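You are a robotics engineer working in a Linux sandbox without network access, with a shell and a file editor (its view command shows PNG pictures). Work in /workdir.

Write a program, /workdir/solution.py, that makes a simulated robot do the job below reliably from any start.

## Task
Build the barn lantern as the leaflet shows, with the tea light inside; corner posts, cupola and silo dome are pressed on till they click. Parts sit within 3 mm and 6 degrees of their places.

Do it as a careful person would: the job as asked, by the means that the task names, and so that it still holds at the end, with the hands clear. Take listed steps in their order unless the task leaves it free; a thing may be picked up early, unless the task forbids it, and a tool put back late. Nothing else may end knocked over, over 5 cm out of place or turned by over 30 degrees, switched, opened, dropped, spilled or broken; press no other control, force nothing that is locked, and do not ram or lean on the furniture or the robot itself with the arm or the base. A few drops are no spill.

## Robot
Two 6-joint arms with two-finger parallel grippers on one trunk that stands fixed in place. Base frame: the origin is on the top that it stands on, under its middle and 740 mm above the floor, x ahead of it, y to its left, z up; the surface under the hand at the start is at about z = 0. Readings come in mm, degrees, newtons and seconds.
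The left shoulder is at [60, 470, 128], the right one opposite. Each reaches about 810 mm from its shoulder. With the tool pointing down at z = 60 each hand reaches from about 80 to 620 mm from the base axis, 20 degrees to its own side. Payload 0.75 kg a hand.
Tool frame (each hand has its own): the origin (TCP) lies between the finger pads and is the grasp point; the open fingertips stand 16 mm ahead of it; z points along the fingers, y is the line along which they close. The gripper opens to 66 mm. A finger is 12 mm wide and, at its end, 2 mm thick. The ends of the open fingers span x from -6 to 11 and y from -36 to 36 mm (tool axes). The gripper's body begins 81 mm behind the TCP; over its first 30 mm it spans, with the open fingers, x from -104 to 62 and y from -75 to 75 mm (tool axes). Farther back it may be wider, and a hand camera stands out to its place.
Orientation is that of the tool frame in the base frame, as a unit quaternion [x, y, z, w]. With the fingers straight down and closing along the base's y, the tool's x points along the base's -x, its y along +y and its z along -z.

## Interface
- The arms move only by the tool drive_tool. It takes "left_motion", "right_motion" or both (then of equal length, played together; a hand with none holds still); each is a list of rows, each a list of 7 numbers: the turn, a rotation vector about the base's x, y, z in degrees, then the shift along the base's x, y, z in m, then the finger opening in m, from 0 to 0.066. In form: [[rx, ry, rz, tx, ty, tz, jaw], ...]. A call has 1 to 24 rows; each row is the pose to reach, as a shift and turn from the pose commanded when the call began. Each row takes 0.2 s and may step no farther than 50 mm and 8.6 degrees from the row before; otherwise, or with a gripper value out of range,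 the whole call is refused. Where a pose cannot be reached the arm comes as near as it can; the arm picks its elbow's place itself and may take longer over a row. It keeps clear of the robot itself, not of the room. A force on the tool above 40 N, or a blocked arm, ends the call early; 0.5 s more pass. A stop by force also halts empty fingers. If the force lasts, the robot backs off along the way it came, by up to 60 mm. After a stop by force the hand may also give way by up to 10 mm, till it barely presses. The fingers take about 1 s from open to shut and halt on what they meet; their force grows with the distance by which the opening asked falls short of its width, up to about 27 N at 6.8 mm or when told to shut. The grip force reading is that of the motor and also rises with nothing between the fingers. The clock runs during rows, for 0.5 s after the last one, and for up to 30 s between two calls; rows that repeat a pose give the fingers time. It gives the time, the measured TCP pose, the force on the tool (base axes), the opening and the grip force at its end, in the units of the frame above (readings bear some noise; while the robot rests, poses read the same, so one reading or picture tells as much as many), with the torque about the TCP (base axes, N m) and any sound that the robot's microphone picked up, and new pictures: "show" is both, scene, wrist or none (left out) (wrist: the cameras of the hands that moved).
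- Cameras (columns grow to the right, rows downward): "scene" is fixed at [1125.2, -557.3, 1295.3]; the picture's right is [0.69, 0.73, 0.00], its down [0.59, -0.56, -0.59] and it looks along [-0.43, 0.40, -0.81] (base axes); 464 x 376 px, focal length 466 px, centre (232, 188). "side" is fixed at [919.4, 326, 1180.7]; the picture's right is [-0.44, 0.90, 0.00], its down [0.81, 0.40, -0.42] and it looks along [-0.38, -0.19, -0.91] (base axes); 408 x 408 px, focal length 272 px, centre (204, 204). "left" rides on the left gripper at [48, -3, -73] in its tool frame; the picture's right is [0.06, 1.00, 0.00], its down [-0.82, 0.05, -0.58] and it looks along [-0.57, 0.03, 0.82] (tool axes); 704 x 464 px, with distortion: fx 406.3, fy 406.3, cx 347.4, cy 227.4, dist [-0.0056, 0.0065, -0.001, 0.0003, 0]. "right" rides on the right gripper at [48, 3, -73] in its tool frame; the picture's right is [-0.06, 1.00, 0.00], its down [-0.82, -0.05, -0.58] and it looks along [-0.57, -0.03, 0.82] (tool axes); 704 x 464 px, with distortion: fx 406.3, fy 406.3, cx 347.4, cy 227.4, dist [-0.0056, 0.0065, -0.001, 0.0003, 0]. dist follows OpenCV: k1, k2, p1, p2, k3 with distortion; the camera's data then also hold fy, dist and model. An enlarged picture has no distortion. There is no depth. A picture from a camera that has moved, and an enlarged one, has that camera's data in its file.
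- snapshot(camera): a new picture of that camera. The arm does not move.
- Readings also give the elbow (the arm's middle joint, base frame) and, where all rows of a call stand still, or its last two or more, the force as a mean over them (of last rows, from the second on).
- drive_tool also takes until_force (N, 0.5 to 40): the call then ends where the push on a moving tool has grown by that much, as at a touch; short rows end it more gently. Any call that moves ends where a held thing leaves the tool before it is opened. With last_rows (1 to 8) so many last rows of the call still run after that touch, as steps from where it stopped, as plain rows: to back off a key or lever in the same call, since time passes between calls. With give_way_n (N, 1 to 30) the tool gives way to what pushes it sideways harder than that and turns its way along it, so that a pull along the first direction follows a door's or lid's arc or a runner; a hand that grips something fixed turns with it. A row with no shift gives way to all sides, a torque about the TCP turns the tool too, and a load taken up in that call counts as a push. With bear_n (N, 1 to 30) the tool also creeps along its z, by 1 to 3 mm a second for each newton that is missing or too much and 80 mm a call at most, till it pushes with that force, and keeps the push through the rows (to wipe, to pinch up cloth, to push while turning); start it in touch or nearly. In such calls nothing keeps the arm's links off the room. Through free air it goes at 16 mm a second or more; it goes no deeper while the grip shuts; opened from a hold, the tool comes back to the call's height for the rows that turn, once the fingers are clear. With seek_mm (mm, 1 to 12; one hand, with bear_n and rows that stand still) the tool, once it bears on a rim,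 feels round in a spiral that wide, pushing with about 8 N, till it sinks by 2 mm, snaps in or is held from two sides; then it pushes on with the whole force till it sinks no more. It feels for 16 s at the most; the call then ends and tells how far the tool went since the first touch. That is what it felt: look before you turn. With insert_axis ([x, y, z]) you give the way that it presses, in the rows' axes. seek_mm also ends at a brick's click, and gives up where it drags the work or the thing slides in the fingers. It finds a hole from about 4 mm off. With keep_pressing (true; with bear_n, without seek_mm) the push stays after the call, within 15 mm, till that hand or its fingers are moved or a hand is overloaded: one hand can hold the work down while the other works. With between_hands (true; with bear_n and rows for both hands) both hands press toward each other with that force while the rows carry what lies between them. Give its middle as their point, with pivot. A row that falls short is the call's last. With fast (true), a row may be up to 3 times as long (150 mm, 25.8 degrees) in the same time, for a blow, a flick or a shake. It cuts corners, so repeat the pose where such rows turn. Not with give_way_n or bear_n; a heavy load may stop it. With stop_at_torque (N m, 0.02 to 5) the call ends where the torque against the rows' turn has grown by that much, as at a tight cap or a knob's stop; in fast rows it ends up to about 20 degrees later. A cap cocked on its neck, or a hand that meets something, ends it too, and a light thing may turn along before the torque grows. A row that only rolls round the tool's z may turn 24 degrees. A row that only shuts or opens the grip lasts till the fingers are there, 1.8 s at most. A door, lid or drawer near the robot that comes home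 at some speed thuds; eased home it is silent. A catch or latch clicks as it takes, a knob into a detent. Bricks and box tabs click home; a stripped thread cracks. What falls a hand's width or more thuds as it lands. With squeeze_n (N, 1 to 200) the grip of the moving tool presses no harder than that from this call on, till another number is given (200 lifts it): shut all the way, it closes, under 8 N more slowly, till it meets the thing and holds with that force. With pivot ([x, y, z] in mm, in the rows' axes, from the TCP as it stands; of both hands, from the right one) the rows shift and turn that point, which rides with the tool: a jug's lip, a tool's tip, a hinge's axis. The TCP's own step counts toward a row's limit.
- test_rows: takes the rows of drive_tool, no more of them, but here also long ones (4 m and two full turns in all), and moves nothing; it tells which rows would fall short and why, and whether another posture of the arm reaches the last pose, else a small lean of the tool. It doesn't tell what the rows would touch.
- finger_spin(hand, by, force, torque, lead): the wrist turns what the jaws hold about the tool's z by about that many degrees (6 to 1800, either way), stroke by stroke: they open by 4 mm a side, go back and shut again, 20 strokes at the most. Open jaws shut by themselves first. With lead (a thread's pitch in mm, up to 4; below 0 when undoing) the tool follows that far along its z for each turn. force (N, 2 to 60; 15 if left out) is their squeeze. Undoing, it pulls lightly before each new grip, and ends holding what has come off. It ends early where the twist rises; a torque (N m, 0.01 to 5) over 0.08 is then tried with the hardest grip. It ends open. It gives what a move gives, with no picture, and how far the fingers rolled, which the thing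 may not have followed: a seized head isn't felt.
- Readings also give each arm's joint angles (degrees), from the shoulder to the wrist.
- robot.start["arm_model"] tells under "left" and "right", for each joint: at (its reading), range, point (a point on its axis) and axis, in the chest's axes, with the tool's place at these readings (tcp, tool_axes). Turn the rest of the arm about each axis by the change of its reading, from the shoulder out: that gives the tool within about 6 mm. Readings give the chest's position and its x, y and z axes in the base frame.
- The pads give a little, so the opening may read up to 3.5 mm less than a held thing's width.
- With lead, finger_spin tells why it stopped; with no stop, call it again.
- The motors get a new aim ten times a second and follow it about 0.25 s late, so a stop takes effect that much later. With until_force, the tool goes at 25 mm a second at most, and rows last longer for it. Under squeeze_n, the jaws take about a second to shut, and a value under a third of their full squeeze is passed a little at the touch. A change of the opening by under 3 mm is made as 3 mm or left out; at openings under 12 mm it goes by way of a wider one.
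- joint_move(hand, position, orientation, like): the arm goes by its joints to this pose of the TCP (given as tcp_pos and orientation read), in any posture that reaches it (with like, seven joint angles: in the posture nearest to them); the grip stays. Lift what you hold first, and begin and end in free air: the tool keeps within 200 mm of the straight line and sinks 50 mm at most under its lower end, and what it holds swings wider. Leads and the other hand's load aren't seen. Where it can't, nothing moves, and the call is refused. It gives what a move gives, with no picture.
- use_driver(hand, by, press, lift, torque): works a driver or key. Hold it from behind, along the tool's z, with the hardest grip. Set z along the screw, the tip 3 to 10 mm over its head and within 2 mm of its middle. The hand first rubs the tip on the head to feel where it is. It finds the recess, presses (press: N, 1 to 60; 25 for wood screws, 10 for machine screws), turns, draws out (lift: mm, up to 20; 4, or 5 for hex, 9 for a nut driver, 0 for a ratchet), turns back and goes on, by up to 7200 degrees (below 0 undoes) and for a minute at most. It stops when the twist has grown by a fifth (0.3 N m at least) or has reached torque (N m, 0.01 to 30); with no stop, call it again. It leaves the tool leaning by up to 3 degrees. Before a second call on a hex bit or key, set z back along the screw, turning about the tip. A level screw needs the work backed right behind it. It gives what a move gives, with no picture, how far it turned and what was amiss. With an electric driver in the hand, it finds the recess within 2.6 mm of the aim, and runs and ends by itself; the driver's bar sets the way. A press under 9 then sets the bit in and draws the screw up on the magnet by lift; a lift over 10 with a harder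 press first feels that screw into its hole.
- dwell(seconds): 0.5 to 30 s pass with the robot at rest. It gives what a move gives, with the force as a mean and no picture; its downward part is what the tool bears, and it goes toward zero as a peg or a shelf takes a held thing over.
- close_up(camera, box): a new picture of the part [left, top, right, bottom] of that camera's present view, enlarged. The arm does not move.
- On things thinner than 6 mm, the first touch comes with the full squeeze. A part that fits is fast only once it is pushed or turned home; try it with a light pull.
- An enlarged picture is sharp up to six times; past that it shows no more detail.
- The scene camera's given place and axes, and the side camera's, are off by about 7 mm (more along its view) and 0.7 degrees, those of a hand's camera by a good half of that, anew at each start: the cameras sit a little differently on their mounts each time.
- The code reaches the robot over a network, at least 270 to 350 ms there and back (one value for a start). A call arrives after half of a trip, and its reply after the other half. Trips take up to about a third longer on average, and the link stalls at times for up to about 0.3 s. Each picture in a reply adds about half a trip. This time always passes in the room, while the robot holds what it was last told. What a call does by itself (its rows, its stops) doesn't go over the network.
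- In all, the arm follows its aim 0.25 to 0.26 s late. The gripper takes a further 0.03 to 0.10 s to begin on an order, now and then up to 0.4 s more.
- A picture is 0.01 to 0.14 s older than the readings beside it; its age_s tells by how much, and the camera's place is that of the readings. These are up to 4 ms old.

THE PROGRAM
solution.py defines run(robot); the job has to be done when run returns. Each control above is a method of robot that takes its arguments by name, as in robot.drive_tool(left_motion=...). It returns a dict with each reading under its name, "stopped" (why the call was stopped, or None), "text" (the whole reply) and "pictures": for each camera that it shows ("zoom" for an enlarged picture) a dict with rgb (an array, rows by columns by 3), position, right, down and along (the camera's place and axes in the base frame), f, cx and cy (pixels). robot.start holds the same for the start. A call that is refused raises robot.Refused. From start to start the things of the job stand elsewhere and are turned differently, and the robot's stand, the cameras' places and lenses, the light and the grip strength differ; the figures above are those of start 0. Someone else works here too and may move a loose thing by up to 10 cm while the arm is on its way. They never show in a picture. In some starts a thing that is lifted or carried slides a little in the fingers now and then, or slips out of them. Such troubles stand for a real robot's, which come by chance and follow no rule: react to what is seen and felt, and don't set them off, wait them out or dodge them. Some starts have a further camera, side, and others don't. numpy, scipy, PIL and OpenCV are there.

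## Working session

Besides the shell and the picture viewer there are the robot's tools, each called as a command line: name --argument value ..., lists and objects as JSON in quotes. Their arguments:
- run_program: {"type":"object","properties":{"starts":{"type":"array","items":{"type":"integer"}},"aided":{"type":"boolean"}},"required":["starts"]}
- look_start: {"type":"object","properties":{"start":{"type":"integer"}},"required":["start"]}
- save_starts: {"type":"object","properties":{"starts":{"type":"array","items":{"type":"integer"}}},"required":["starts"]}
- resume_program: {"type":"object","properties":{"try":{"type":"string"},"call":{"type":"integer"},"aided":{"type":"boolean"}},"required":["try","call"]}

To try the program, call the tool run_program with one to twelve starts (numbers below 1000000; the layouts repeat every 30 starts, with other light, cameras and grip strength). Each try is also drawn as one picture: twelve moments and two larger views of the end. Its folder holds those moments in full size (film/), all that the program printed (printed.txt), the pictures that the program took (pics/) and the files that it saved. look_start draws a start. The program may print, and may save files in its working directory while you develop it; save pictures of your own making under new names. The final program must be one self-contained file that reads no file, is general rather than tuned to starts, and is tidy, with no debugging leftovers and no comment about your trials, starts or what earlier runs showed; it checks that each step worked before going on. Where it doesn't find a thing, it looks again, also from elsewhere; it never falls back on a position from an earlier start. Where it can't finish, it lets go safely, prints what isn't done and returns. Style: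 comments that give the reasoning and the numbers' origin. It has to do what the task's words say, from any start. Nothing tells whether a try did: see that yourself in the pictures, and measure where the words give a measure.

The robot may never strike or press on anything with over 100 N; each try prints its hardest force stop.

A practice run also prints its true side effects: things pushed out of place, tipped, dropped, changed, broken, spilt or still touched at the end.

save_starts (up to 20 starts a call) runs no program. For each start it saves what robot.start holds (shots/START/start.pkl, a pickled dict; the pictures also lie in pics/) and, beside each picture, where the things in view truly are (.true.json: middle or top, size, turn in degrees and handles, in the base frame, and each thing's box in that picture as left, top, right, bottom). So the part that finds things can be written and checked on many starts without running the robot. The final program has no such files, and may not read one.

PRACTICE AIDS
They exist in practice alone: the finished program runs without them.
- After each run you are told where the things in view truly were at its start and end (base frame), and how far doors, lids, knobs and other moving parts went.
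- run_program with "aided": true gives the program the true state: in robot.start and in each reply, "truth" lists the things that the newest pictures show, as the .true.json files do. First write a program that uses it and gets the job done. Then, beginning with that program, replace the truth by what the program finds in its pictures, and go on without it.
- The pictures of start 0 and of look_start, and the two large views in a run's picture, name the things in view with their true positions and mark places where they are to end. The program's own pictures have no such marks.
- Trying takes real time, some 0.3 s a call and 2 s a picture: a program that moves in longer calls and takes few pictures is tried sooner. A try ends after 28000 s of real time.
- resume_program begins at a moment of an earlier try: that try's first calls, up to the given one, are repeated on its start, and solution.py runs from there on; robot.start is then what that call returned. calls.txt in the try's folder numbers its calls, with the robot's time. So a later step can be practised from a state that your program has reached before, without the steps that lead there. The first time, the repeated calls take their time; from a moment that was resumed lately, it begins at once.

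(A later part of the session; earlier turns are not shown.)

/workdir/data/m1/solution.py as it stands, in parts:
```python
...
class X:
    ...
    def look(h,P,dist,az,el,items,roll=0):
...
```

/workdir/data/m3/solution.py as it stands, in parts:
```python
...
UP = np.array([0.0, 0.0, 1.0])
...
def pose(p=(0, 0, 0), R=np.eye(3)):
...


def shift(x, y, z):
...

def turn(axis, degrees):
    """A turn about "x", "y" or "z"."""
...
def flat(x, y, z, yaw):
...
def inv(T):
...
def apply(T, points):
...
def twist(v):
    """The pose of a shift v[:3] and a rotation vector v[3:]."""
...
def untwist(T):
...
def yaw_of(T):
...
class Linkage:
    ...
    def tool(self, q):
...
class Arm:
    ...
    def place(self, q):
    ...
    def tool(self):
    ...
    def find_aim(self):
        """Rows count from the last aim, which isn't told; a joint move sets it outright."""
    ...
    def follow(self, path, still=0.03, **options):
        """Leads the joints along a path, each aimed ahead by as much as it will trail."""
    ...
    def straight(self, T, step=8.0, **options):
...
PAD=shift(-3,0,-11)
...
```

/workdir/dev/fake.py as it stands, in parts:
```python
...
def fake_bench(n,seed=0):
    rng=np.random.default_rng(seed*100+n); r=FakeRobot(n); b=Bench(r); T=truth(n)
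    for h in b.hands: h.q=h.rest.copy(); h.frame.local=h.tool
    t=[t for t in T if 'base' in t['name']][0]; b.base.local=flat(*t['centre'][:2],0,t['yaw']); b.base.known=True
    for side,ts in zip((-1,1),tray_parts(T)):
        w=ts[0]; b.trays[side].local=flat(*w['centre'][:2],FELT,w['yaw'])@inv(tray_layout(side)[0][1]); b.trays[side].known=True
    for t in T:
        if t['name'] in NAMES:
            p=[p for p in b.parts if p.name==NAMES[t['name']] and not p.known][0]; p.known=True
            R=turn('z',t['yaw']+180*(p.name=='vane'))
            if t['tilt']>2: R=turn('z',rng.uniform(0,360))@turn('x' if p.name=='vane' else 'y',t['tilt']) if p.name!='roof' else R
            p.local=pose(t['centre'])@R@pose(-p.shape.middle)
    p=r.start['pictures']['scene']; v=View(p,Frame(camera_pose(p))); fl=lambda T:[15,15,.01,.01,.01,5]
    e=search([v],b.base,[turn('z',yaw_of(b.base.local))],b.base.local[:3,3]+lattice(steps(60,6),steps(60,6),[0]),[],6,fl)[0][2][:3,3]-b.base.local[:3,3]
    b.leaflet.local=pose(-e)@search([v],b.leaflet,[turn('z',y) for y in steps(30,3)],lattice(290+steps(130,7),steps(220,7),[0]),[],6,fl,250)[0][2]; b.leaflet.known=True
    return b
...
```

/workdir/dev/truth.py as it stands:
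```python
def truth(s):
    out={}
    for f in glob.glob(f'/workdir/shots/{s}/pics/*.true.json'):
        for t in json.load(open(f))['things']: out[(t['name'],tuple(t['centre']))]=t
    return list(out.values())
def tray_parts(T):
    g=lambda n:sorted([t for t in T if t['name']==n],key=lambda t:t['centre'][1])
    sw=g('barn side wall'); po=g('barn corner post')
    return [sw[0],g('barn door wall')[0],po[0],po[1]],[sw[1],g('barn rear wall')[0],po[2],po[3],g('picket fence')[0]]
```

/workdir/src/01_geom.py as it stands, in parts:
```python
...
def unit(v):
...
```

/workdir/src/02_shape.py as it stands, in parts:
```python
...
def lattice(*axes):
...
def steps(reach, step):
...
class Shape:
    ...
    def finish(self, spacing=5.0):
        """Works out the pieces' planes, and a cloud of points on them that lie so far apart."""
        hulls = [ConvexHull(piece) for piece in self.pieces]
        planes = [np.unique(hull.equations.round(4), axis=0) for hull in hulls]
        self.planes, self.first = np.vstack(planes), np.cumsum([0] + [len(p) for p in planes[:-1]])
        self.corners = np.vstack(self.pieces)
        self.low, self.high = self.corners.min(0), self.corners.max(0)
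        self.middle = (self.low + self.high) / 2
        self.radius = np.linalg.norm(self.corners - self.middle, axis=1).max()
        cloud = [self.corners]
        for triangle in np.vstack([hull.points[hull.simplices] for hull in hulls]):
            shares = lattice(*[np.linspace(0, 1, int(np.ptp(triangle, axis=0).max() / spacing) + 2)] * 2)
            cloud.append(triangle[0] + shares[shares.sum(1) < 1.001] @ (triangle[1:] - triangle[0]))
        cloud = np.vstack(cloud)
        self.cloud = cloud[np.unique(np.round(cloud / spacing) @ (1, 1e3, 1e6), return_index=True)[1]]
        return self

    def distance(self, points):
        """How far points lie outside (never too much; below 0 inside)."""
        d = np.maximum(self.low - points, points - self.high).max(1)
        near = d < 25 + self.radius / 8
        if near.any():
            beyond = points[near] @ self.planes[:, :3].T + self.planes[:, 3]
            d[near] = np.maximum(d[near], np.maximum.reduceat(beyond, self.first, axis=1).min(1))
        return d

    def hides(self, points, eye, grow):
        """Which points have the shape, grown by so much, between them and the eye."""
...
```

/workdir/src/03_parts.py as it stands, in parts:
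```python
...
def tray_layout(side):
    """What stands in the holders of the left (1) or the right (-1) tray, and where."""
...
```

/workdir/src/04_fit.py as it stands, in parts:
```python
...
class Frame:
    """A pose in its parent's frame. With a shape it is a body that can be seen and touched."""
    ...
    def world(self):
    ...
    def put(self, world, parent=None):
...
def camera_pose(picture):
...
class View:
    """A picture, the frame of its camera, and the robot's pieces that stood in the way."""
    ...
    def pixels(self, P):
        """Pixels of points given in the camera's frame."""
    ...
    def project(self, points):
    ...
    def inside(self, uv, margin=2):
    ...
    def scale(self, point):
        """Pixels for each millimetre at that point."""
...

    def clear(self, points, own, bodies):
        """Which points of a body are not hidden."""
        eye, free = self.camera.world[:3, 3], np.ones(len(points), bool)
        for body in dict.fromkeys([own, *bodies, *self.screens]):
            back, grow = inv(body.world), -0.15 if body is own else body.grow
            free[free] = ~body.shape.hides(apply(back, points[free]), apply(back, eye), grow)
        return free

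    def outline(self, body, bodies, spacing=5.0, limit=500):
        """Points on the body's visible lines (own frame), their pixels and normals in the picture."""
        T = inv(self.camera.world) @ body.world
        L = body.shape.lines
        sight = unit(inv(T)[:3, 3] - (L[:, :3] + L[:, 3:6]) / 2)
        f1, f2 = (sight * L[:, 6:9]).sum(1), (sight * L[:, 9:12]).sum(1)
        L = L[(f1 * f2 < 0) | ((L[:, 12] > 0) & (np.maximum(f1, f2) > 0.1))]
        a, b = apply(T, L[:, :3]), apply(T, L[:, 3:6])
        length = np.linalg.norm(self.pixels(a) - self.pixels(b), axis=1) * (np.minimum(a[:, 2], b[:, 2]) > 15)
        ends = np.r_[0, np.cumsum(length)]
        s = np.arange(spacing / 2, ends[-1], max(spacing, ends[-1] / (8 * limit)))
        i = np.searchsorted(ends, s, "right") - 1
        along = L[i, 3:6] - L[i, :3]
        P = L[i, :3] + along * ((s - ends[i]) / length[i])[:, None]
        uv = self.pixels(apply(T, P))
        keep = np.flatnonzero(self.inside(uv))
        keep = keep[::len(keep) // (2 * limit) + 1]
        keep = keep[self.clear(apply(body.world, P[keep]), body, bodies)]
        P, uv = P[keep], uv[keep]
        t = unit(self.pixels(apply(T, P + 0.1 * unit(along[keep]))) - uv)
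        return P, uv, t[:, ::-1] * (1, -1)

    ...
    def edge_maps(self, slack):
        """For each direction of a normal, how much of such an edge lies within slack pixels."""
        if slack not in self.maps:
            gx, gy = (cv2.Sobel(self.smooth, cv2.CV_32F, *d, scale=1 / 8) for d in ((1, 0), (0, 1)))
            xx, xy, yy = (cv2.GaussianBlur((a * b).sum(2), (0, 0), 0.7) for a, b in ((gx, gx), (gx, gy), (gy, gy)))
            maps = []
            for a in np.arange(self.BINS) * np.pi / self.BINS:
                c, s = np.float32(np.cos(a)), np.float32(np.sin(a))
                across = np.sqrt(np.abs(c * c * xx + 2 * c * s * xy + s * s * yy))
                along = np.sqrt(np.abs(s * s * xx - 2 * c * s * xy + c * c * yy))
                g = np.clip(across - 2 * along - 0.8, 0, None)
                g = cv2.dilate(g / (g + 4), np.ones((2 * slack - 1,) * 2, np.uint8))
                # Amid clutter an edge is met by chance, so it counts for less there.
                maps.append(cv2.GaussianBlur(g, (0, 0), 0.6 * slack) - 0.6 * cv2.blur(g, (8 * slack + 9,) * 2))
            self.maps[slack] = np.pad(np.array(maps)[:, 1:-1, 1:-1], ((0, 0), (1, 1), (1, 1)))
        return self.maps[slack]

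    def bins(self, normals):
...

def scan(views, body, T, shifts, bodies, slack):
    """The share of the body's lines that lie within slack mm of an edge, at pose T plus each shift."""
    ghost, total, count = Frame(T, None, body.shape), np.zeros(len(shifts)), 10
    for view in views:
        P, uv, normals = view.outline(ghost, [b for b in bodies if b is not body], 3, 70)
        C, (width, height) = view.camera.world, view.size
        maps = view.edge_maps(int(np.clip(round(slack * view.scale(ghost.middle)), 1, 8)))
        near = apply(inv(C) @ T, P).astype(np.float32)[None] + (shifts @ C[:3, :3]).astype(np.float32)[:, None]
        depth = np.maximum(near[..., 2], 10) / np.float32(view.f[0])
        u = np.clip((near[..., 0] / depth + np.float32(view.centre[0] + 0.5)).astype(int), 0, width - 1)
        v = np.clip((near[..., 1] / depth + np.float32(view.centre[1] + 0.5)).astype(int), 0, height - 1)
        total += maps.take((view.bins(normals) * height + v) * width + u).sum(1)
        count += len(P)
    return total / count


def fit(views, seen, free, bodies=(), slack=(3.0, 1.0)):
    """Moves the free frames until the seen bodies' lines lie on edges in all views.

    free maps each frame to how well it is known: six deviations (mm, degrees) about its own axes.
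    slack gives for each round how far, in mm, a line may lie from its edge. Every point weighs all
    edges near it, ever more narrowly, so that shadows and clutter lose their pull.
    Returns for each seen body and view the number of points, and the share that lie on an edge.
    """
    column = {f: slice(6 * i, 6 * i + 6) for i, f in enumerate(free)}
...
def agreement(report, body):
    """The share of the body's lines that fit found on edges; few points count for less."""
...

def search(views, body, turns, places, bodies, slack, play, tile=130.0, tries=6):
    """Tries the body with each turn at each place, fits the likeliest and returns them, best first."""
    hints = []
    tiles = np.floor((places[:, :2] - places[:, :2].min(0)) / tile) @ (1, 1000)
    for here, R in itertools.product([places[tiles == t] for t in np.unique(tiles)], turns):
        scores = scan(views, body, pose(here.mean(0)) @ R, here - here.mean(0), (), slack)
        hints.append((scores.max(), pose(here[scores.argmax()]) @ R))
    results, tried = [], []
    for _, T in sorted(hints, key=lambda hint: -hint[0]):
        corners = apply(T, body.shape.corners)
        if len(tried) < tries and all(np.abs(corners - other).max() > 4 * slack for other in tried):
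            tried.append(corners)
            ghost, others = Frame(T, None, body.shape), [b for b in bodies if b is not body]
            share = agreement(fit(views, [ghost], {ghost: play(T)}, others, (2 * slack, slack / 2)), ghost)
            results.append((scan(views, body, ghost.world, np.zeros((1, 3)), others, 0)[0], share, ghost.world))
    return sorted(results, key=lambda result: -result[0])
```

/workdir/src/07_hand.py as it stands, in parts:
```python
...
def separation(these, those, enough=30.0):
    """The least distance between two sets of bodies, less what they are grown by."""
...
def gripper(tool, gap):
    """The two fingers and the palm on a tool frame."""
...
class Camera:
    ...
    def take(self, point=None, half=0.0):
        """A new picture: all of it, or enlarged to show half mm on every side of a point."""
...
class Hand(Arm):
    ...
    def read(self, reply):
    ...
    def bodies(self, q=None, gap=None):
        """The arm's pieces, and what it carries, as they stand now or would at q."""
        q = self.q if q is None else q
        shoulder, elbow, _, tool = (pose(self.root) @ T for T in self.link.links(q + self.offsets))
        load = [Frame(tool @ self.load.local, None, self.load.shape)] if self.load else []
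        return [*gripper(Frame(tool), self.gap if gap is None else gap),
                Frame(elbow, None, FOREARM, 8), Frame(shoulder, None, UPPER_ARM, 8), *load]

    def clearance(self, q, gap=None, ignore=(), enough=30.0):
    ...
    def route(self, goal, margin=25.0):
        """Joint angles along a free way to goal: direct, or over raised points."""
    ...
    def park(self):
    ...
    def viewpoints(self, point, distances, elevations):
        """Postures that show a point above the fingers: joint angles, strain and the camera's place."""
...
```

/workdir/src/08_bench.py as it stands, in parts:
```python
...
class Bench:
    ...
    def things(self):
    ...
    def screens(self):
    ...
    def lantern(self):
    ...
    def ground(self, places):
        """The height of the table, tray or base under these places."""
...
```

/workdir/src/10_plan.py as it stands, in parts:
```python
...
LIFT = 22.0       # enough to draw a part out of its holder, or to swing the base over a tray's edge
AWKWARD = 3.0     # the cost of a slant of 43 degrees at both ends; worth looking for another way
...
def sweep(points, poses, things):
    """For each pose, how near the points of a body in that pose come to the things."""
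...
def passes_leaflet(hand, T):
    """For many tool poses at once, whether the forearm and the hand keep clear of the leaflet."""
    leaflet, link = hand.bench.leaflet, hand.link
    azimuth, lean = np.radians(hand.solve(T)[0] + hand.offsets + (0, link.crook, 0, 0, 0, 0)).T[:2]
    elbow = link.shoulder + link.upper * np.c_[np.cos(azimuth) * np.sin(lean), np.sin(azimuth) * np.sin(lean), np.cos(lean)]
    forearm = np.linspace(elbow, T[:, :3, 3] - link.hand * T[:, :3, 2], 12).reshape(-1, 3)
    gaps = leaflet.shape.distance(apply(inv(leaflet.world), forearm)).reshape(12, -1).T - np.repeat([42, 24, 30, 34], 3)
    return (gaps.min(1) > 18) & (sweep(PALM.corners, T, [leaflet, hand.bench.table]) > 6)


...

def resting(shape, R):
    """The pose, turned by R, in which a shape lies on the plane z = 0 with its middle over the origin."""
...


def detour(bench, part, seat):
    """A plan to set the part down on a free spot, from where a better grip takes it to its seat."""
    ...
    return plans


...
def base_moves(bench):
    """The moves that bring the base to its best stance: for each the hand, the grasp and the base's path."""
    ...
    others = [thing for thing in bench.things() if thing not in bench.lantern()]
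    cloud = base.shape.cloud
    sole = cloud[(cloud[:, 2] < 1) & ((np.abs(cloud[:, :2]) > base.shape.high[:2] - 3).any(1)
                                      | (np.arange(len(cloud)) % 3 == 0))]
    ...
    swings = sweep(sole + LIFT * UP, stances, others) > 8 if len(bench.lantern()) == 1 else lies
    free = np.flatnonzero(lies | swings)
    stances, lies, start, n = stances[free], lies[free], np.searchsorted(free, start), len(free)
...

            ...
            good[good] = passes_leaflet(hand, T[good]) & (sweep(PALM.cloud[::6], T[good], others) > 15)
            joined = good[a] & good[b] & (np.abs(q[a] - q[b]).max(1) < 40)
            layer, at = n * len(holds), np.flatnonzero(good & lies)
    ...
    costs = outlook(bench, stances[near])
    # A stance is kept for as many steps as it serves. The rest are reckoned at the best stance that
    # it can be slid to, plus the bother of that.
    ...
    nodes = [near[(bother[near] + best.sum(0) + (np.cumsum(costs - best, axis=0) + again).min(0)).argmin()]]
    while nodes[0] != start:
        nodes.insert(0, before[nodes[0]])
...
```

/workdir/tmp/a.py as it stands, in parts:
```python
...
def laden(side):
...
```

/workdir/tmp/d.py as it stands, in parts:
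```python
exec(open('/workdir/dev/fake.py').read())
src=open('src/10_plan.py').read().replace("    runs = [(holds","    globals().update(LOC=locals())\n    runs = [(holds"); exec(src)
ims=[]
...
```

View /workdir/tmp/o.png

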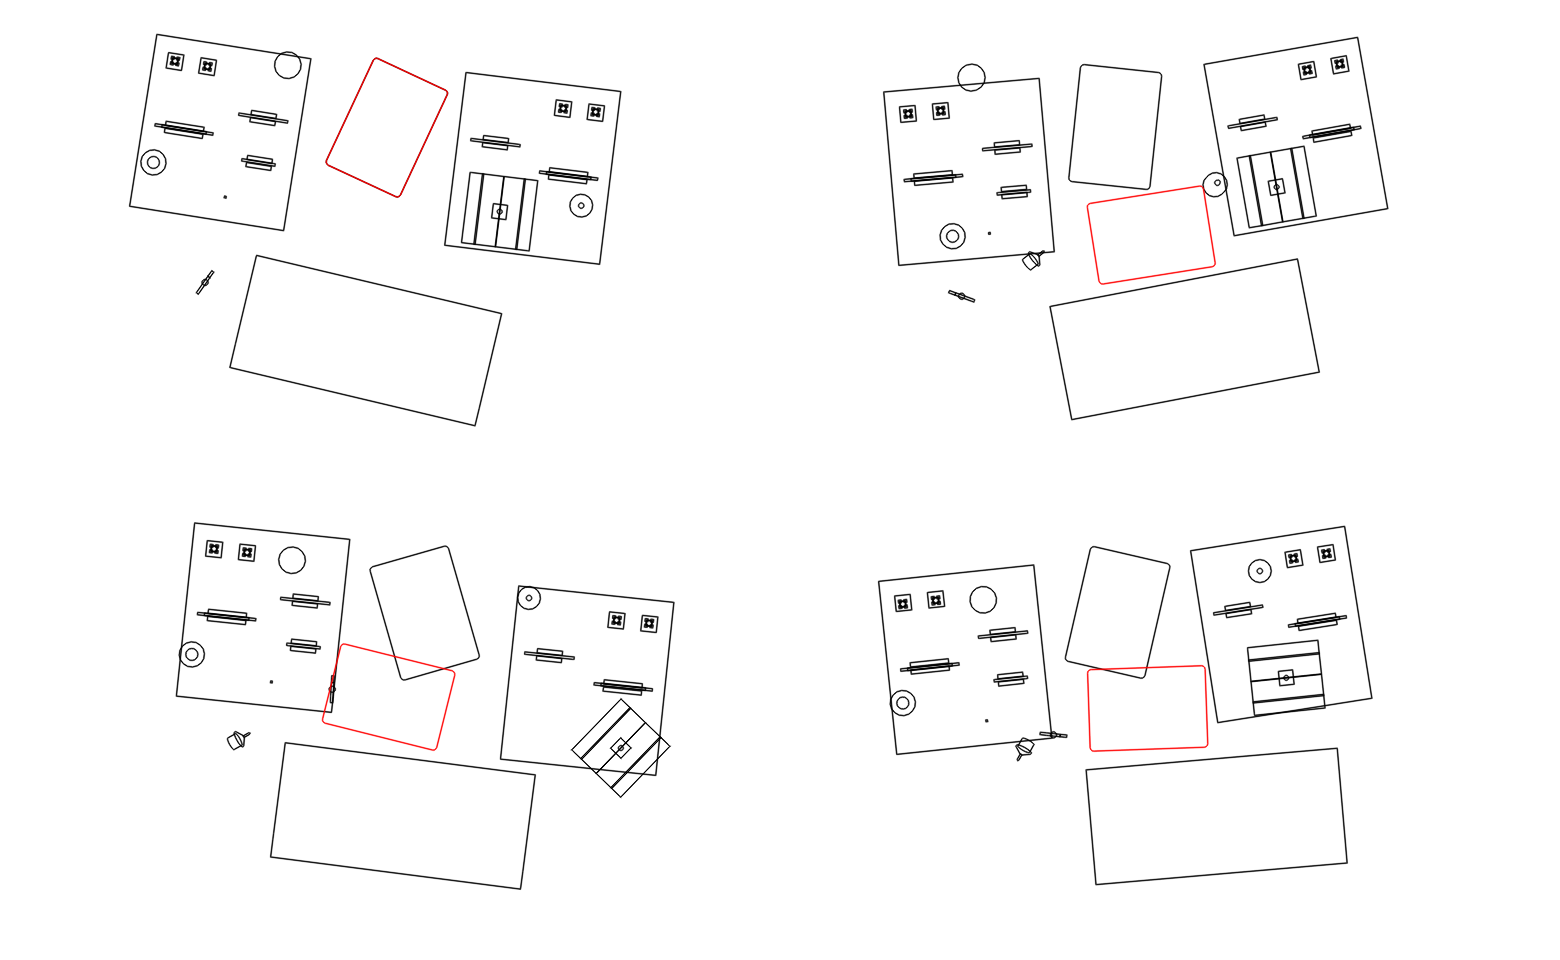

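```bash
cd /workdir && export OMP_NUM_THREADS=1 OPENBLAS_NUM_THREADS=1; python3 - <<'E'
s=open('src/10_plan.py').read()
old=s[s.index("    cloud = base.shape.cloud\n"):s.index("    free = np.flatnonzero(lies | swings)")]
s=s.replace(old,'''    sole = np.vstack([lattice(steps(98, 7), [-68, 68], [4]), lattice([-98, 98], steps(68, 6.8), [4]),
                      lattice(steps(75, 25), steps(50, 25), [4])])
    clear = lambda height, things, margin: sweep(sole + height * UP, stances, things) > margin
    parts = [thing for thing in others if thing in bench.parts]
    lies = (clear(0, others, 4) & clear(0, parts, 12)) | (np.arange(len(cells)) == start)
    # While it is empty it may be lifted over the trays' edges; later it is only slid.
    swings = clear(LIFT - 4, others, 8) if len(bench.lantern()) == 1 else lies
''')
old=s[s.index("    # A stance is kept for as many"):s.index("    while nodes[0] != start:")]
s=s.replace(old,'''    # A stance serves for all steps, or up to some step; from there on the best one that it can be slid to.
    slides = lies[a] & lies[b]
    island = connected_components(csr_matrix((slides[slides], (a[slides], b[slides])), (n, n)), False)[1][near]
    rest = np.cumsum(costs[::-1], axis=0)[::-1]
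    best = np.array([rest[:, island == k].min(1, initial=np.inf) for k in range(island.max() + 1)])[island].T
    saved = (rest - best - AWKWARD ** 2)[1:].max(0, initial=0)
    nodes = [near[(bother[near] + rest[0] - saved).argmin()]]
''')
s=s.replace("            joined = good[a]","            DBG(locals())\n            joined = good[a]")
open('tmp/plan_dbg.py','w').write(s)
open('src/10_plan.py','w').write(s.replace("            DBG(locals())\n",""))
E
cat > tmp/e.py <<'E'
exec(open('/workdir/dev/fake.py').read()); exec(open('tmp/plan_dbg.py').read())
def DBG(L):
    i=L['start']; T=L['T'][i:i+1]
    if L['cost'][i]<9: print(L['hand'].name,L['grasp'].width,L['base'].kind.slants[L['row']],round(L['cost'][i],1),passes_leaflet(L['hand'],T),[(t.name,sweep(PALM.cloud[::6],T,[t])[0].round()) for t in L['others'] if sweep(PALM.cloud[::6],T,[t])<29])
base_moves(fake_bench(10))
E
python3 tmp/e.py
```

```text
left 24.3 45 1.8 [False] []
left 24.3 -45 1.7 [False] []
left 48.3 30 0.7 [False] []
left 48.3 45 1.9 [False] []
left 48.3 -45 2.0 [False] [('tray', np.float64(25.0))]
left 48.3 -30 0.7 [False] [('side wall', np.float64(27.0))]
left 48.3 30 0.7 [False] []
left 48.3 45 1.7 [False] []
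left 48.3 -45 1.7 [False] []
left 48.3 -30 0.7 [False] []
```

```bash
cd /workdir && export OMP_NUM_THREADS=1 OPENBLAS_NUM_THREADS=1; python3 - <<'E'
s=open('src/02_shape.py').read()
s=s.replace('''        self.planes, self.first =''','''        for i, (faces, piece) in enumerate(zip(planes, self.pieces)):
            if np.ptp(piece, axis=0).min() > 80:  # planes along a big piece's edges keep distances true there
                normals = unit([a[:3] + b[:3] for a, b in itertools.combinations(faces, 2) if a[:3] @ b[:3] > -0.9])
                planes[i] = np.vstack([faces, np.c_[normals, -(piece @ normals.T).max(0)]])
        self.planes, self.first =''').replace("near = d < 25 + self.radius / 8","near = d < 20 + self.radius / 5")
open('src/02_shape.py','w').write(s)
s=open('src/10_plan.py').read()
s=s.replace("gaps.min(1) > 18","gaps.min(1) > 15")
open('src/10_plan.py','w').write(s)
s=open('src/07_hand.py').read()
s=s.replace("FOREARM, 8)","FOREARM, 4)").replace("UPPER_ARM, 8)","UPPER_ARM, 4)")
open('src/07_hand.py','w').write(s)
E
(python3 dev/sim.py 0 1 2 3 4 5 6 7 8 9 > tmp/s1 2>&1 & python3 dev/sim.py 10 11 12 13 14 15 16 17 18 19 > tmp/s2 2>&1; wait); cat tmp/s1 tmp/s2 | sed 's/fenc:l2.[01]\/[23][05]//'
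```

```text
0 [rl->388,26,79] cupo:l2.8/45  37s(31)
1 [l->393,-41,94] tea :r2.9/5 (cupo 5.3 via l3.1/2,2) cupo:l3.1/55 (vane 9.0 via l2.3/20,20) vane:l2.2/35 dome:l3.2/35  52s(28)
2 [l->407,59,77] (cupo 3.7 via l2.7/2,3) cupo:l2.7/45  44s(33)
3 [l->374,32,83] cupo:l2.7/45  32s(28)
4 [rL->364,-21,81] side:l8.3/35 cupo:l2.4/35 (vane 5.2 via l2.0/0,0)  55s(48)
5 [l->394,56,65] cupo:l3.4/45  49s(36)
6 [r->350,-81,71] post:l2.2/30 side:l2.2/30 cupo:l3.1/55 vane:r9.0/115 dome:l2.7/30  54s(40)
7 [l->420,-10,93] cupo:l2.8/45 (vane 9.0 via l1.8/0,0)  38s(30)
8 [L->376,100,88] tea :r9.0/65 (cupo 5.1 via l2.6/1,2) cupo:l2.6/40  55s(36)
9 [r->360,15,82] cupo:l2.9/50  32s(30)
10 [ll->428,26,65] post:l2.4/30 vane:l2.5/25  25s(21)
11 [l->397,26,83] (cupo 4.3 via l2.6/3,2) cupo:l2.6/40  33s(25)
12 [l->364,-3,97] cupo:l2.8/45  30s(27)
13 [l->389,42,99] (tea  3.4 via r1.1/12,25) side:r3.1/30 (cupo 4.5 via l2.9/2,3) cupo:l2.9/50 (vane 9.0 via l0.7/5,5)  56s(34)
14 [rl->419,-27,76] post:l2.6/35 side:l6.8/30 cupo:l3.4/40 (vane 8.7 via l3.5/0,0) vane:l3.5/40  47s(37)
15 [L->417,151,-26] tea :r5.4/40 side:l5.1/45 door:r9.0/115 roof:r3.7/45 (cupo 3.7 via l2.8/9,8) cupo:l2.7/45 fenc:r9.0/115 71s(53)
16 [ll->402,53,83] cupo:l3.4/55 vane:r9.0/115 silo:l3.8/55  39s(29)
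17 [r->385,20,74] cupo:l3.5/45  43s(34)
18 [l->359,87,94] (cupo 5.3 via l2.6/3,2) cupo:l2.6/40  48s(34)
19 [ll->400,48,92] (tea  3.5 via r2.4/25,25) side:r9.0/70 (cupo 3.3 via l2.6/7,8) cupo:l2.6/40  54s(35)
```

```bash
cd /workdir && python3 - <<'E'
s=open('src/04_fit.py').read()
s=s[:s.index("def search(")]+'''def refit(views, body, T, play, bodies, slack):
    """Fits the body from pose T on, with play given in the table's axes. Returns agreement and pose."""
    pivot = Frame(pose(apply(T, body.shape.middle)))
    ghost = Frame(inv(pivot.world) @ T, pivot, body.shape)
    report = fit(views, [ghost], {pivot: play}, [b for b in bodies if b is not body], slack)
    return agreement(report, ghost), ghost.world


Match = collections.namedtuple("Match", "sharpness agreement pose")


def search(views, body, turns, places, play, bodies, slack, tile=130.0, tries=6):
    """Tries the body with each turn at each place, fits the likeliest and returns them, best first."""
    hints = []
    tiles = np.floor((places[:, :2] - places[:, :2].min(0)) / tile) @ (1, 1000)
    for here, R in itertools.product([places[tiles == t] for t in np.unique(tiles)], turns):
        scores = scan(views, body, pose(here.mean(0)) @ R, here - here.mean(0), bodies, slack)
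        hints.append((scores.max(), pose(here[scores.argmax()]) @ R))
    matches, tried = [], []
    for _, T in sorted(hints, key=lambda hint: -hint[0]):
        corners = apply(T, body.shape.corners)
        if len(tried) < tries and all(np.abs(corners - other).max() > 4 * slack for other in tried):
            tried.append(corners)
            share, T = refit(views, body, T, play, bodies, (2 * slack, slack, slack / 2))
            matches.append(Match(scan(views, body, T, np.zeros((1, 3)), bodies, 0)[0], share, T))
    return sorted(matches, key=lambda match: -match.sharpness * match.agreement)
'''
old=s[s.index("def scan("):s.index("def fit(")]
s=s.replace(old,'''def scan(views, body, T, shifts, shown, slack):
    """How well the body's lines lie within slack mm of edges, at pose T plus each shift.

    shown tells for each view and shift whether the body would be in sight there.
    """
    total, count = np.zeros(len(shifts)), np.full(len(shifts), 15.0 * len(views) ** 0.5)
    for view, there in zip(views, shown):
        if there.any():
            ghost = Frame(pose(shifts[there].mean(0)) @ T, None, body.shape)
            P, _, normals = view.outline(ghost, None, 3, 60)
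            C, (width, height) = view.camera.world, view.size
            maps = view.edge_maps(int(np.clip(round(slack * view.scale(ghost.middle)), 1, 8)))
            near = np.float32(apply(inv(C) @ T, P)) + np.float32(shifts[there] @ C[:3, :3])[:, None]
            depth = np.maximum(near[..., 2], 10) / np.float32(view.f[0])
            u = np.clip((near[..., 0] / depth + np.float32(view.centre[0] + 0.5)).astype(int), 0, width - 1)
            v = np.clip((near[..., 1] / depth + np.float32(view.centre[1] + 0.5)).astype(int), 0, height - 1)
            total[there] += maps.take((view.bins(normals) * height + v) * width + u).sum(1) / 100
            count[there] += len(P)
    return total / count


''')
s=s.replace('''    for here, R in itertools.product([places[tiles == t] for t in np.unique(tiles)], turns):
        scores = scan(views, body, pose(here.mean(0)) @ R, here - here.mean(0), bodies, slack)
        hints.append((scores.max(), pose(here[scores.argmax()]) @ R))
''','''    others = [b for b in bodies if b is not body]
    for here in (places[tiles == t] for t in np.unique(tiles)):
        shown = [view.shows(here + apply(turns[0], body.shape.middle), others) for view in views]
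        for R in turns:
            scores = scan(views, body, R, here, shown, slack)
            hints.append((scores.max(), pose(here[scores.argmax()]) @ R))
''').replace('''            matches.append(Match(scan(views, body, T, np.zeros((1, 3)), bodies, 0)[0], share, T))''','''            shown = [view.shows(apply(T, [body.shape.middle]), others) for view in views]
            matches.append(Match(scan(views, body, T, np.zeros((1, 3)), shown, 0)[0], share, T))''')
old=s[s.index("    def clear(self"):s.index("    def outline(self")]
s=s.replace(old,'''    def clear(self, points, bodies, own=None):
        """Which points are not hidden by these bodies."""
        eye, free = self.camera.world[:3, 3], np.ones(len(points), bool)
        for body in dict.fromkeys(bodies):
            back, grow = inv(body.world), -0.15 if body is own else body.grow
            free[free] = ~body.shape.hides(apply(back, points[free]), apply(back, eye), grow)
        return free

    def shows(self, points, bodies):
        shown = self.inside(self.project(points), 8)
        shown[shown] = self.clear(points[shown], [*bodies, *self.screens])
        return shown

''')
s=s.replace('''        """Points on the body's visible lines (own frame), their pixels and normals in the picture."""''','''        """Points on the body's visible lines (own frame), their pixels and normals in the picture.

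        With None for bodies, nothing but the body itself hides any, not even the picture's edge.
        """''')
s=s.replace("        keep = np.flatnonzero(self.inside(uv))\n","        keep = np.flatnonzero(self.inside(uv) | (bodies is None))\n")
s=s.replace("        keep = keep[self.clear(apply(body.world, P[keep]), body, bodies)]\n","        hiders = [body] if bodies is None else [body, *bodies, *self.screens]\n        keep = keep[self.clear(apply(body.world, P[keep]), hiders, body)]\n")
s=s.replace("self.maps[slack] = np.pad(np.array(maps)[:, 1:-1, 1:-1],","self.maps[slack] = np.pad(np.int8(100 * np.array(maps)[:, 1:-1, 1:-1]),").replace("how much of such an edge lies within slack pixels.","how much of such an edge lies within slack pixels, in per cent.")
open('src/04_fit.py','w').write(s)
s=open('dev/fake.py').read()
s=s.replace("fl=lambda T:[15,15,.01,.01,.01,5]","fl=[15,15,.01,.01,.01,5]").replace(",[],6,fl",",fl,[],6")
open('dev/fake.py','w').write(s)
s=open('src/10_plan.py').read()
old=s[s.index("def resting("):s.index("def detour(")]
open('src/10_plan.py','w').write(s.replace(old,""))
open('src/02_shape.py','a').write("\n\n"+old.rstrip()+"\n")
E
cat > src/09_eyes.py <<'E'


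# ----------------------------------------------------------------------------
# Finding things, and finding out where the cameras and hands truly are
# ----------------------------------------------------------------------------

SURE = 0.68                                   # agreement of a true match; chance reaches about 0.55
LEVEL = (15, 15, 0.01, 0.01, 0.01, 5)         # the play of what lies flat on the table
LOOSE = (5, 5, 3, 8, 8, 15)                   # the play of a part, which may lean on a tray's edge


def around(centre, reach, step, heights=(0,)):
    return lattice(centre[0] + steps(reach[0], step), centre[1] + steps(reach[1], step), heights)


def yawed(middle, reach, step):
    return [turn("z", middle + yaw) for yaw in steps(reach, step)]


class Eyes:
    def __init__(self, robot, bench):
        self.bench = bench
        self.scene = Camera(robot, "scene", Frame(camera_pose(robot.start["pictures"]["scene"])))
        self.laden = {}
        for side, tray in bench.trays.items():  # a tray is easiest to know together with what stands in it
            shape = Shape()
            shape.add(tray.shape, np.eye(4))
            for name, T in tray_layout(side):
                shape.add(KIT[name].shape, T)
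            self.laden[tray] = Frame(np.eye(4), tray, shape.finish(50))

    def overview(self, point=None, half=0.0):
        return View(self.scene.take(point, half), self.scene.lens.camera, self.bench.screens())

    def visit(self, hand, point, distances=(300, 380), elevations=(45, 60, 75), liking=lambda q, eyes: 0):
        """Takes the hand to where it sees the point, and returns that view; None if it can't get there."""
        q, strain, eyes = hand.viewpoints(point, distances, elevations)
        for i in np.argsort(strain + np.abs((q - hand.q) / hand.PACE).max(1) / 40 - liking(q, eyes))[:150]:
            if hand.clearance(q[i]) >= 30 and (path := hand.route(q[i])) is not None:
                hand.follow(path)
                return hand.look()
        return None

    def survey(self, centre, reach):
        """Views of a stretch of the table, from the hand on that side and from the scene camera."""
        hand = self.bench.hands[int(centre[1] > 0)]
        hand.other.park()
        views = []
        for k, x in enumerate(centre[0] + np.linspace(-1, 1, int(reach[0] // 80) + 1) * 0.62 * reach[0]):
            for y in (centre[1] + np.linspace(-1, 1, max(int(reach[1] // 110), 2)) * 0.45 * reach[1])[::(-1) ** k]:
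                point = np.array([x, y, 20])
                steep = lambda q, eyes: 3 * unit(eyes - point)[:, 2] - np.linalg.norm(eyes - point, axis=1) / 200
                views.append(self.visit(hand, point, liking=steep))
        hand.park()
        return [view for view in views if view] + [self.overview(np.r_[centre[:2], 20], max(reach))]

    def find_fixtures(self):
        """Finds the base, the trays and the leaflet in the scene camera's picture."""
        bench, view = self.bench, self.overview()
        for thing, centre, reach, turns in (
                (bench.base, (510, 0), (200, 300), yawed(0, 180, 7.5)),
                (bench.leaflet, (290, 0), (150, 250), yawed(0, 33, 3)),
                *[(tray, (500, 290 * side), (180, 250), yawed(0, 36, 4)) for side, tray in bench.trays.items()]):
            body, matches = self.laden.get(thing, thing), []
            for hint in search([view], body, turns, around(centre, reach, 7), LEVEL, [], 6, 250):
                closer = self.overview(apply(hint.pose, body.shape.middle), 1.2 * body.shape.radius)
                matches += search([closer], body, yawed(yaw_of(hint.pose), 6, 2), around(hint.pose[:2, 3], (21, 21), 3),
                                  LEVEL, [], 2.5, tries=2)[:1]
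                if matches[-1].agreement > SURE:
                    break
            thing.local, thing.known = max(matches, key=lambda match: match.sharpness).pose, True

    def fit_mount(self, hand):
        """A hand camera sits up to 10 mm off its told place; its own fingers show where."""
        views, fingers = [], []
        for gap in 30, 66:
            hand.fingers(gap)
            views.append(View(hand.camera.take(), hand.mount))
            fingers.append(gripper(hand.frame, hand.gap)[:2])
        for slack, view, seen in zip(((6, 3, 1), (2, 0.7)), views[::-1], fingers[::-1]):
            fit([view], seen, {hand.mount: (3, 3, 6, 0.2, 0.2, 0.2)}, seen, slack)

    def sight_base(self, hand, seen):
        """Looks at the base from a posture unlike those before. Returns the camera's pose on the base."""
        base = self.bench.base
        if seen:
            liking = lambda q, eyes: np.linalg.norm((q[:, None] - seen) / (15, 20, 25, 40, 30, 60), axis=2).min(1)
        else:
            liking = lambda q, eyes: 3 * unit(eyes - base.middle)[:, 2]
        view = self.visit(hand, base.middle, (220, 300, 380)[len(seen) < 3:], (35, 50, 65, 80), liking)
        reach = 100 if len(seen) < 2 else 60
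        places = around(base.world[:2, 3], (reach, reach), 4, (-16, 0, 16))
        matches = view and search([view], base, yawed(yaw_of(base.world), 9, 3), places, (20, 20, 20, 4, 4, 4),
                                  self.bench.things(), 3.5, 250, 2)
        return inv(matches[0].pose) @ view.camera.world if view and matches[0].agreement > SURE else None

    def solve_arms(self, sightings, mounts):
        """Joint offsets, root shifts, camera turns and the base's pose that explain all sightings best."""
        base, hands = self.bench.base, self.bench.hands
        spread, start = np.tile([1.5, 2, 2, 3, 3, 3, 4, 4, 3, 0.25, 0.25, 0.25], 2), base.local

        def misses(x):
            base.local = start @ flat(x[-3], x[-2], 0, x[-1])
            for hand, v in zip(hands, (x[:-3] * spread).reshape(2, -1)):
                hand.offsets, hand.root = v[:6], v[6:9]
                hand.mount.local = pose(PAD) @ twist(np.r_[0, 0, 0, v[9:]]) @ pose(-PAD) @ mounts[hand]
                hand.frame.local = hand.tool
            errors = np.array([untwist(inv(base.local) @ hand.place(q) @ hand.mount.local @ inv(camera))
                               for hand, q, camera in sightings]) / (0.4, 0.4, 0.4, 0.2, 0.2, 0.12)
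            # Gear play puts a posture off now and then; such a sighting counts for little.
            errors /= (1 + (errors ** 2).mean(1, keepdims=True) / 4) ** 0.3
            return np.r_[errors.ravel(), x[:-3]]

        self.unknowns = least_squares(misses, np.r_[self.unknowns[:-3], 0, 0, 0], xtol=1e-4, max_nfev=25).x
        return np.abs(misses(self.unknowns)[:-24]).reshape(-1, 6).max(1)

    def calibrate(self):
        """The hands are some degrees from where they are read; views of the base tell by how much."""
        bench, base, camera = self.bench, self.bench.base, self.scene.lens.camera
        for hand in bench.hands:
            self.fit_mount(hand)
        mounts, sightings = {hand: hand.mount.local for hand in bench.hands}, []
        self.unknowns, as_seen = np.zeros(27), base.middle
        for hand in sorted(bench.hands, key=lambda hand: np.linalg.norm(hand.link.shoulder - base.middle)):
            seen = []
            while len(seen) < 14 and sum(sighting[0] is hand for sighting in sightings) < 9:
                sighting = self.sight_base(hand, seen)
                seen.append(hand.q)
                if sighting is not None:
                    sightings.append((hand, hand.q, sighting))
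                    before = base.world
                    self.solve_arms(sightings, mounts)
                    for thing in bench.leaflet, *bench.trays.values():  # the scene camera erred alike on these
                        thing.local = base.world @ inv(before) @ thing.local
            hand.park()
        told = camera.local
        swing = np.degrees(np.cross(unit(as_seen - told[:3, 3]), unit(base.middle - told[:3, 3])))
        camera.local = pose(told[:3, 3], (twist(np.r_[0, 0, 0, swing]) @ told)[:3, :3])
        return agreement(fit([self.overview(base.middle, 130)], [base], {camera: (7, 7, 15, 0.7, 0.7, 0.7)},
                             bench.things(), (6, 3, 1.5)), base) > SURE

    def locate(self, part, views, centre, reach):
        """Seeks a part in these views, in every way that it can lie. Tells whether it was found."""
        kind, others = part.kind, [thing for thing in self.bench.things() if thing is not part]
        places = around(centre, reach, 4 if kind.shape.radius > 45 else 3)
        places[:, 2] = self.bench.ground(places)
        matches = []
        for R in kind.rests:
            ways = kind.ways if abs(R[2, 2]) > 0.99 else 1
            yaws = np.arange(0, 360 / ways, max(5, min(15, 320 // kind.shape.radius)))
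            turns = [resting(kind.shape, turn("z", yaw) @ R) for yaw in yaws]
            matches += [match for match in search(views, part, turns, places, LOOSE, others, 2.5, 200)
                        if separation([Frame(match.pose, None, kind.shape)], others) > -4.5]
            if any(match.agreement > SURE + 0.1 for match in matches):
                break
        best = max(matches, key=lambda match: match.sharpness * match.agreement, default=None)
        part.known = bool(best and best.agreement > SURE)
        if part.known:
            part.put(best.pose)
        return part.known

    def take_stock(self):
        """Finds everything on the table."""
        bench = self.bench
        # Until the cameras are calibrated and the parts found, the hands stay above them all and far from the leaflet.
        bench.table.local, grow, bench.leaflet.grow = shift(0, 0, 100), bench.leaflet.grow, 40
        self.find_fixtures()
        self.calibrate()
        self.find_fixtures()
        bench.leaflet.grow = 20
        views = {side: self.survey(tray.middle - (30, 0, 0), (230, 220)) for side, tray in bench.trays.items()}
        self.views = views
E
cat > dev/hook.py <<'E'


# ======== dev hooks ========
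import pickle,time,traceback,sys
np.set_printoptions(precision=2,suppress=True,linewidth=200)
class Rec:
    def __init__(s,r): s.r=r; s.start=r.start; s.Refused=r.Refused; s.log=[]; s.tag=None; s.add('start',r.start,{})
    def add(s,what,r,k):
        d={a:b for a,b in r.items() if a!='pictures'}; d['pics']={c:{a:b for a,b in p.items() if a!='rgb'} for c,p in (r.get('pictures') or {}).items()}
        d.update(what=what,n=len(s.log),args=k,tag=s.tag,cam=k.get('camera'),wall=time.time(),cpu=time.process_time()); s.log.append(d)
        if r.get('stopped'): print('STOP',len(s.log)-1,r['stopped'])
        return r
    def __getattr__(s,n): return lambda **k: s.add(n,getattr(s.r,n)(**k),k)
    def save(s): pickle.dump(s.log,open('log.pkl','wb'))
_run=run
def run(robot):
    global R
    R=Rec(robot)
    try: _run(R)
    finally: R.save(); print('cpu',time.process_time(),'wall',R.log[-1]['wall']-R.log[0]['wall'])
E
cat > src/12_job.py <<'E'


def run(robot):
    bench = Bench(robot)
    eyes = Eyes(robot, bench)
    for hand in bench.hands:
        hand.straight(shift(0, 0, max(330 - hand.tool[2, 3], 10)) @ hand.tool, 30)
    for hand in sorted(bench.hands, key=lambda hand: -abs(hand.tool[1, 3])):
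        hand.park()
        hand.find_aim()
    eyes.take_stock()
    return eyes
E
cat > build.sh <<'E'
#!/bin/bash
# build.sh [extra dev files]  -> solution.py
cd /workdir; cat src/*.py "$@" > solution.py; python3 -c "import ast;ast.parse(open('solution.py').read())"; wc -l solution.py
E
chmod +x build.sh; ./build.sh dev/hook.py
```

```text
1532 solution.py
```

run_program --starts '[16]' --aided true

```text
start 16: the program ran to its end; ended at 191 s after 101 calls; force stops 0; side effects: none; picture: runs/014_start16/film.png
truly, at the start (base frame, mm): barn yard base middle [582.0, 93.0, 7.0], turned -82.0 degrees; led tea light middle [567.0, -204.0, 27.0], turned -106.0 degrees; barn side wall middle [541.0, -113.0, 40.0], turned 100.0 degrees; barn side wall middle [527.0, 288.0, 40.0], turned 94.0 degrees; barn door wall middle [524.0, -245.0, 60.0], turned 100.0 degrees; barn rear wall middle [479.0, 412.0, 60.0], turned 94.0 degrees; barn roof middle [441.0, -231.0, 43.0], turned 4.0 degrees; fish weather vane middle [310.0, 376.0, 4.0], turned -95.0 degrees; barn silo middle [441.0, 548.0, 21.0], turned 2.0 degrees; picket fence middle [453.0, 278.0, 28.0], turned 94.0 degrees; barn corner post middle [638.0, -259.0, 45.0], turned 100.0 degrees; barn corner post middle [587.0, 452.0, 45.0], turned 94.0 degrees; barn corner post middle [628.0, -204.0, 45.0], turned 100.0 degrees; barn corner post middle [591.0, 397.0, 45.0], turned 94.0 degrees; barn cupola middle [393.0, 307.0, 22.0], turned -107.0 degrees; silo dome middle [624.0, 332.0, 20.0], turned -143.0 degrees
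truly, at the end (base frame, mm): barn yard base middle [582.0, 93.0, 7.0], turned -82.0 degrees; led tea light middle [567.0, -204.0, 27.0], turned -106.0 degrees; barn side wall middle [541.0, -113.0, 40.0], turned 100.0 degrees; barn side wall middle [527.0, 288.0, 40.0], turned 94.0 degrees; barn door wall middle [524.0, -245.0, 60.0], turned 100.0 degrees; barn rear wall middle [479.0, 412.0, 60.0], turned 94.0 degrees; barn roof middle [441.0, -231.0, 43.0], turned 4.0 degrees; fish weather vane middle [310.0, 376.0, 4.0], turned -95.0 degrees; barn silo middle [441.0, 548.0, 21.0], turned 2.0 degrees; picket fence middle [453.0, 278.0, 28.0], turned 94.0 degrees; barn corner post middle [638.0, -259.0, 45.0], turned 100.0 degrees; barn corner post middle [587.0, 452.0, 45.0], turned 94.0 degrees; barn corner post middle [628.0, -204.0, 45.0], turned 100.0 degrees; barn corner post middle [591.0, 397.0, 45.0], turned 94.0 degrees; barn cupola middle [393.0, 307.0, 22.0], turned -107.0 degrees; silo dome middle [624.0, 332.0, 20.0], turned -143.0 degrees
cpu 12.708661892 wall 183.79035830497742
```

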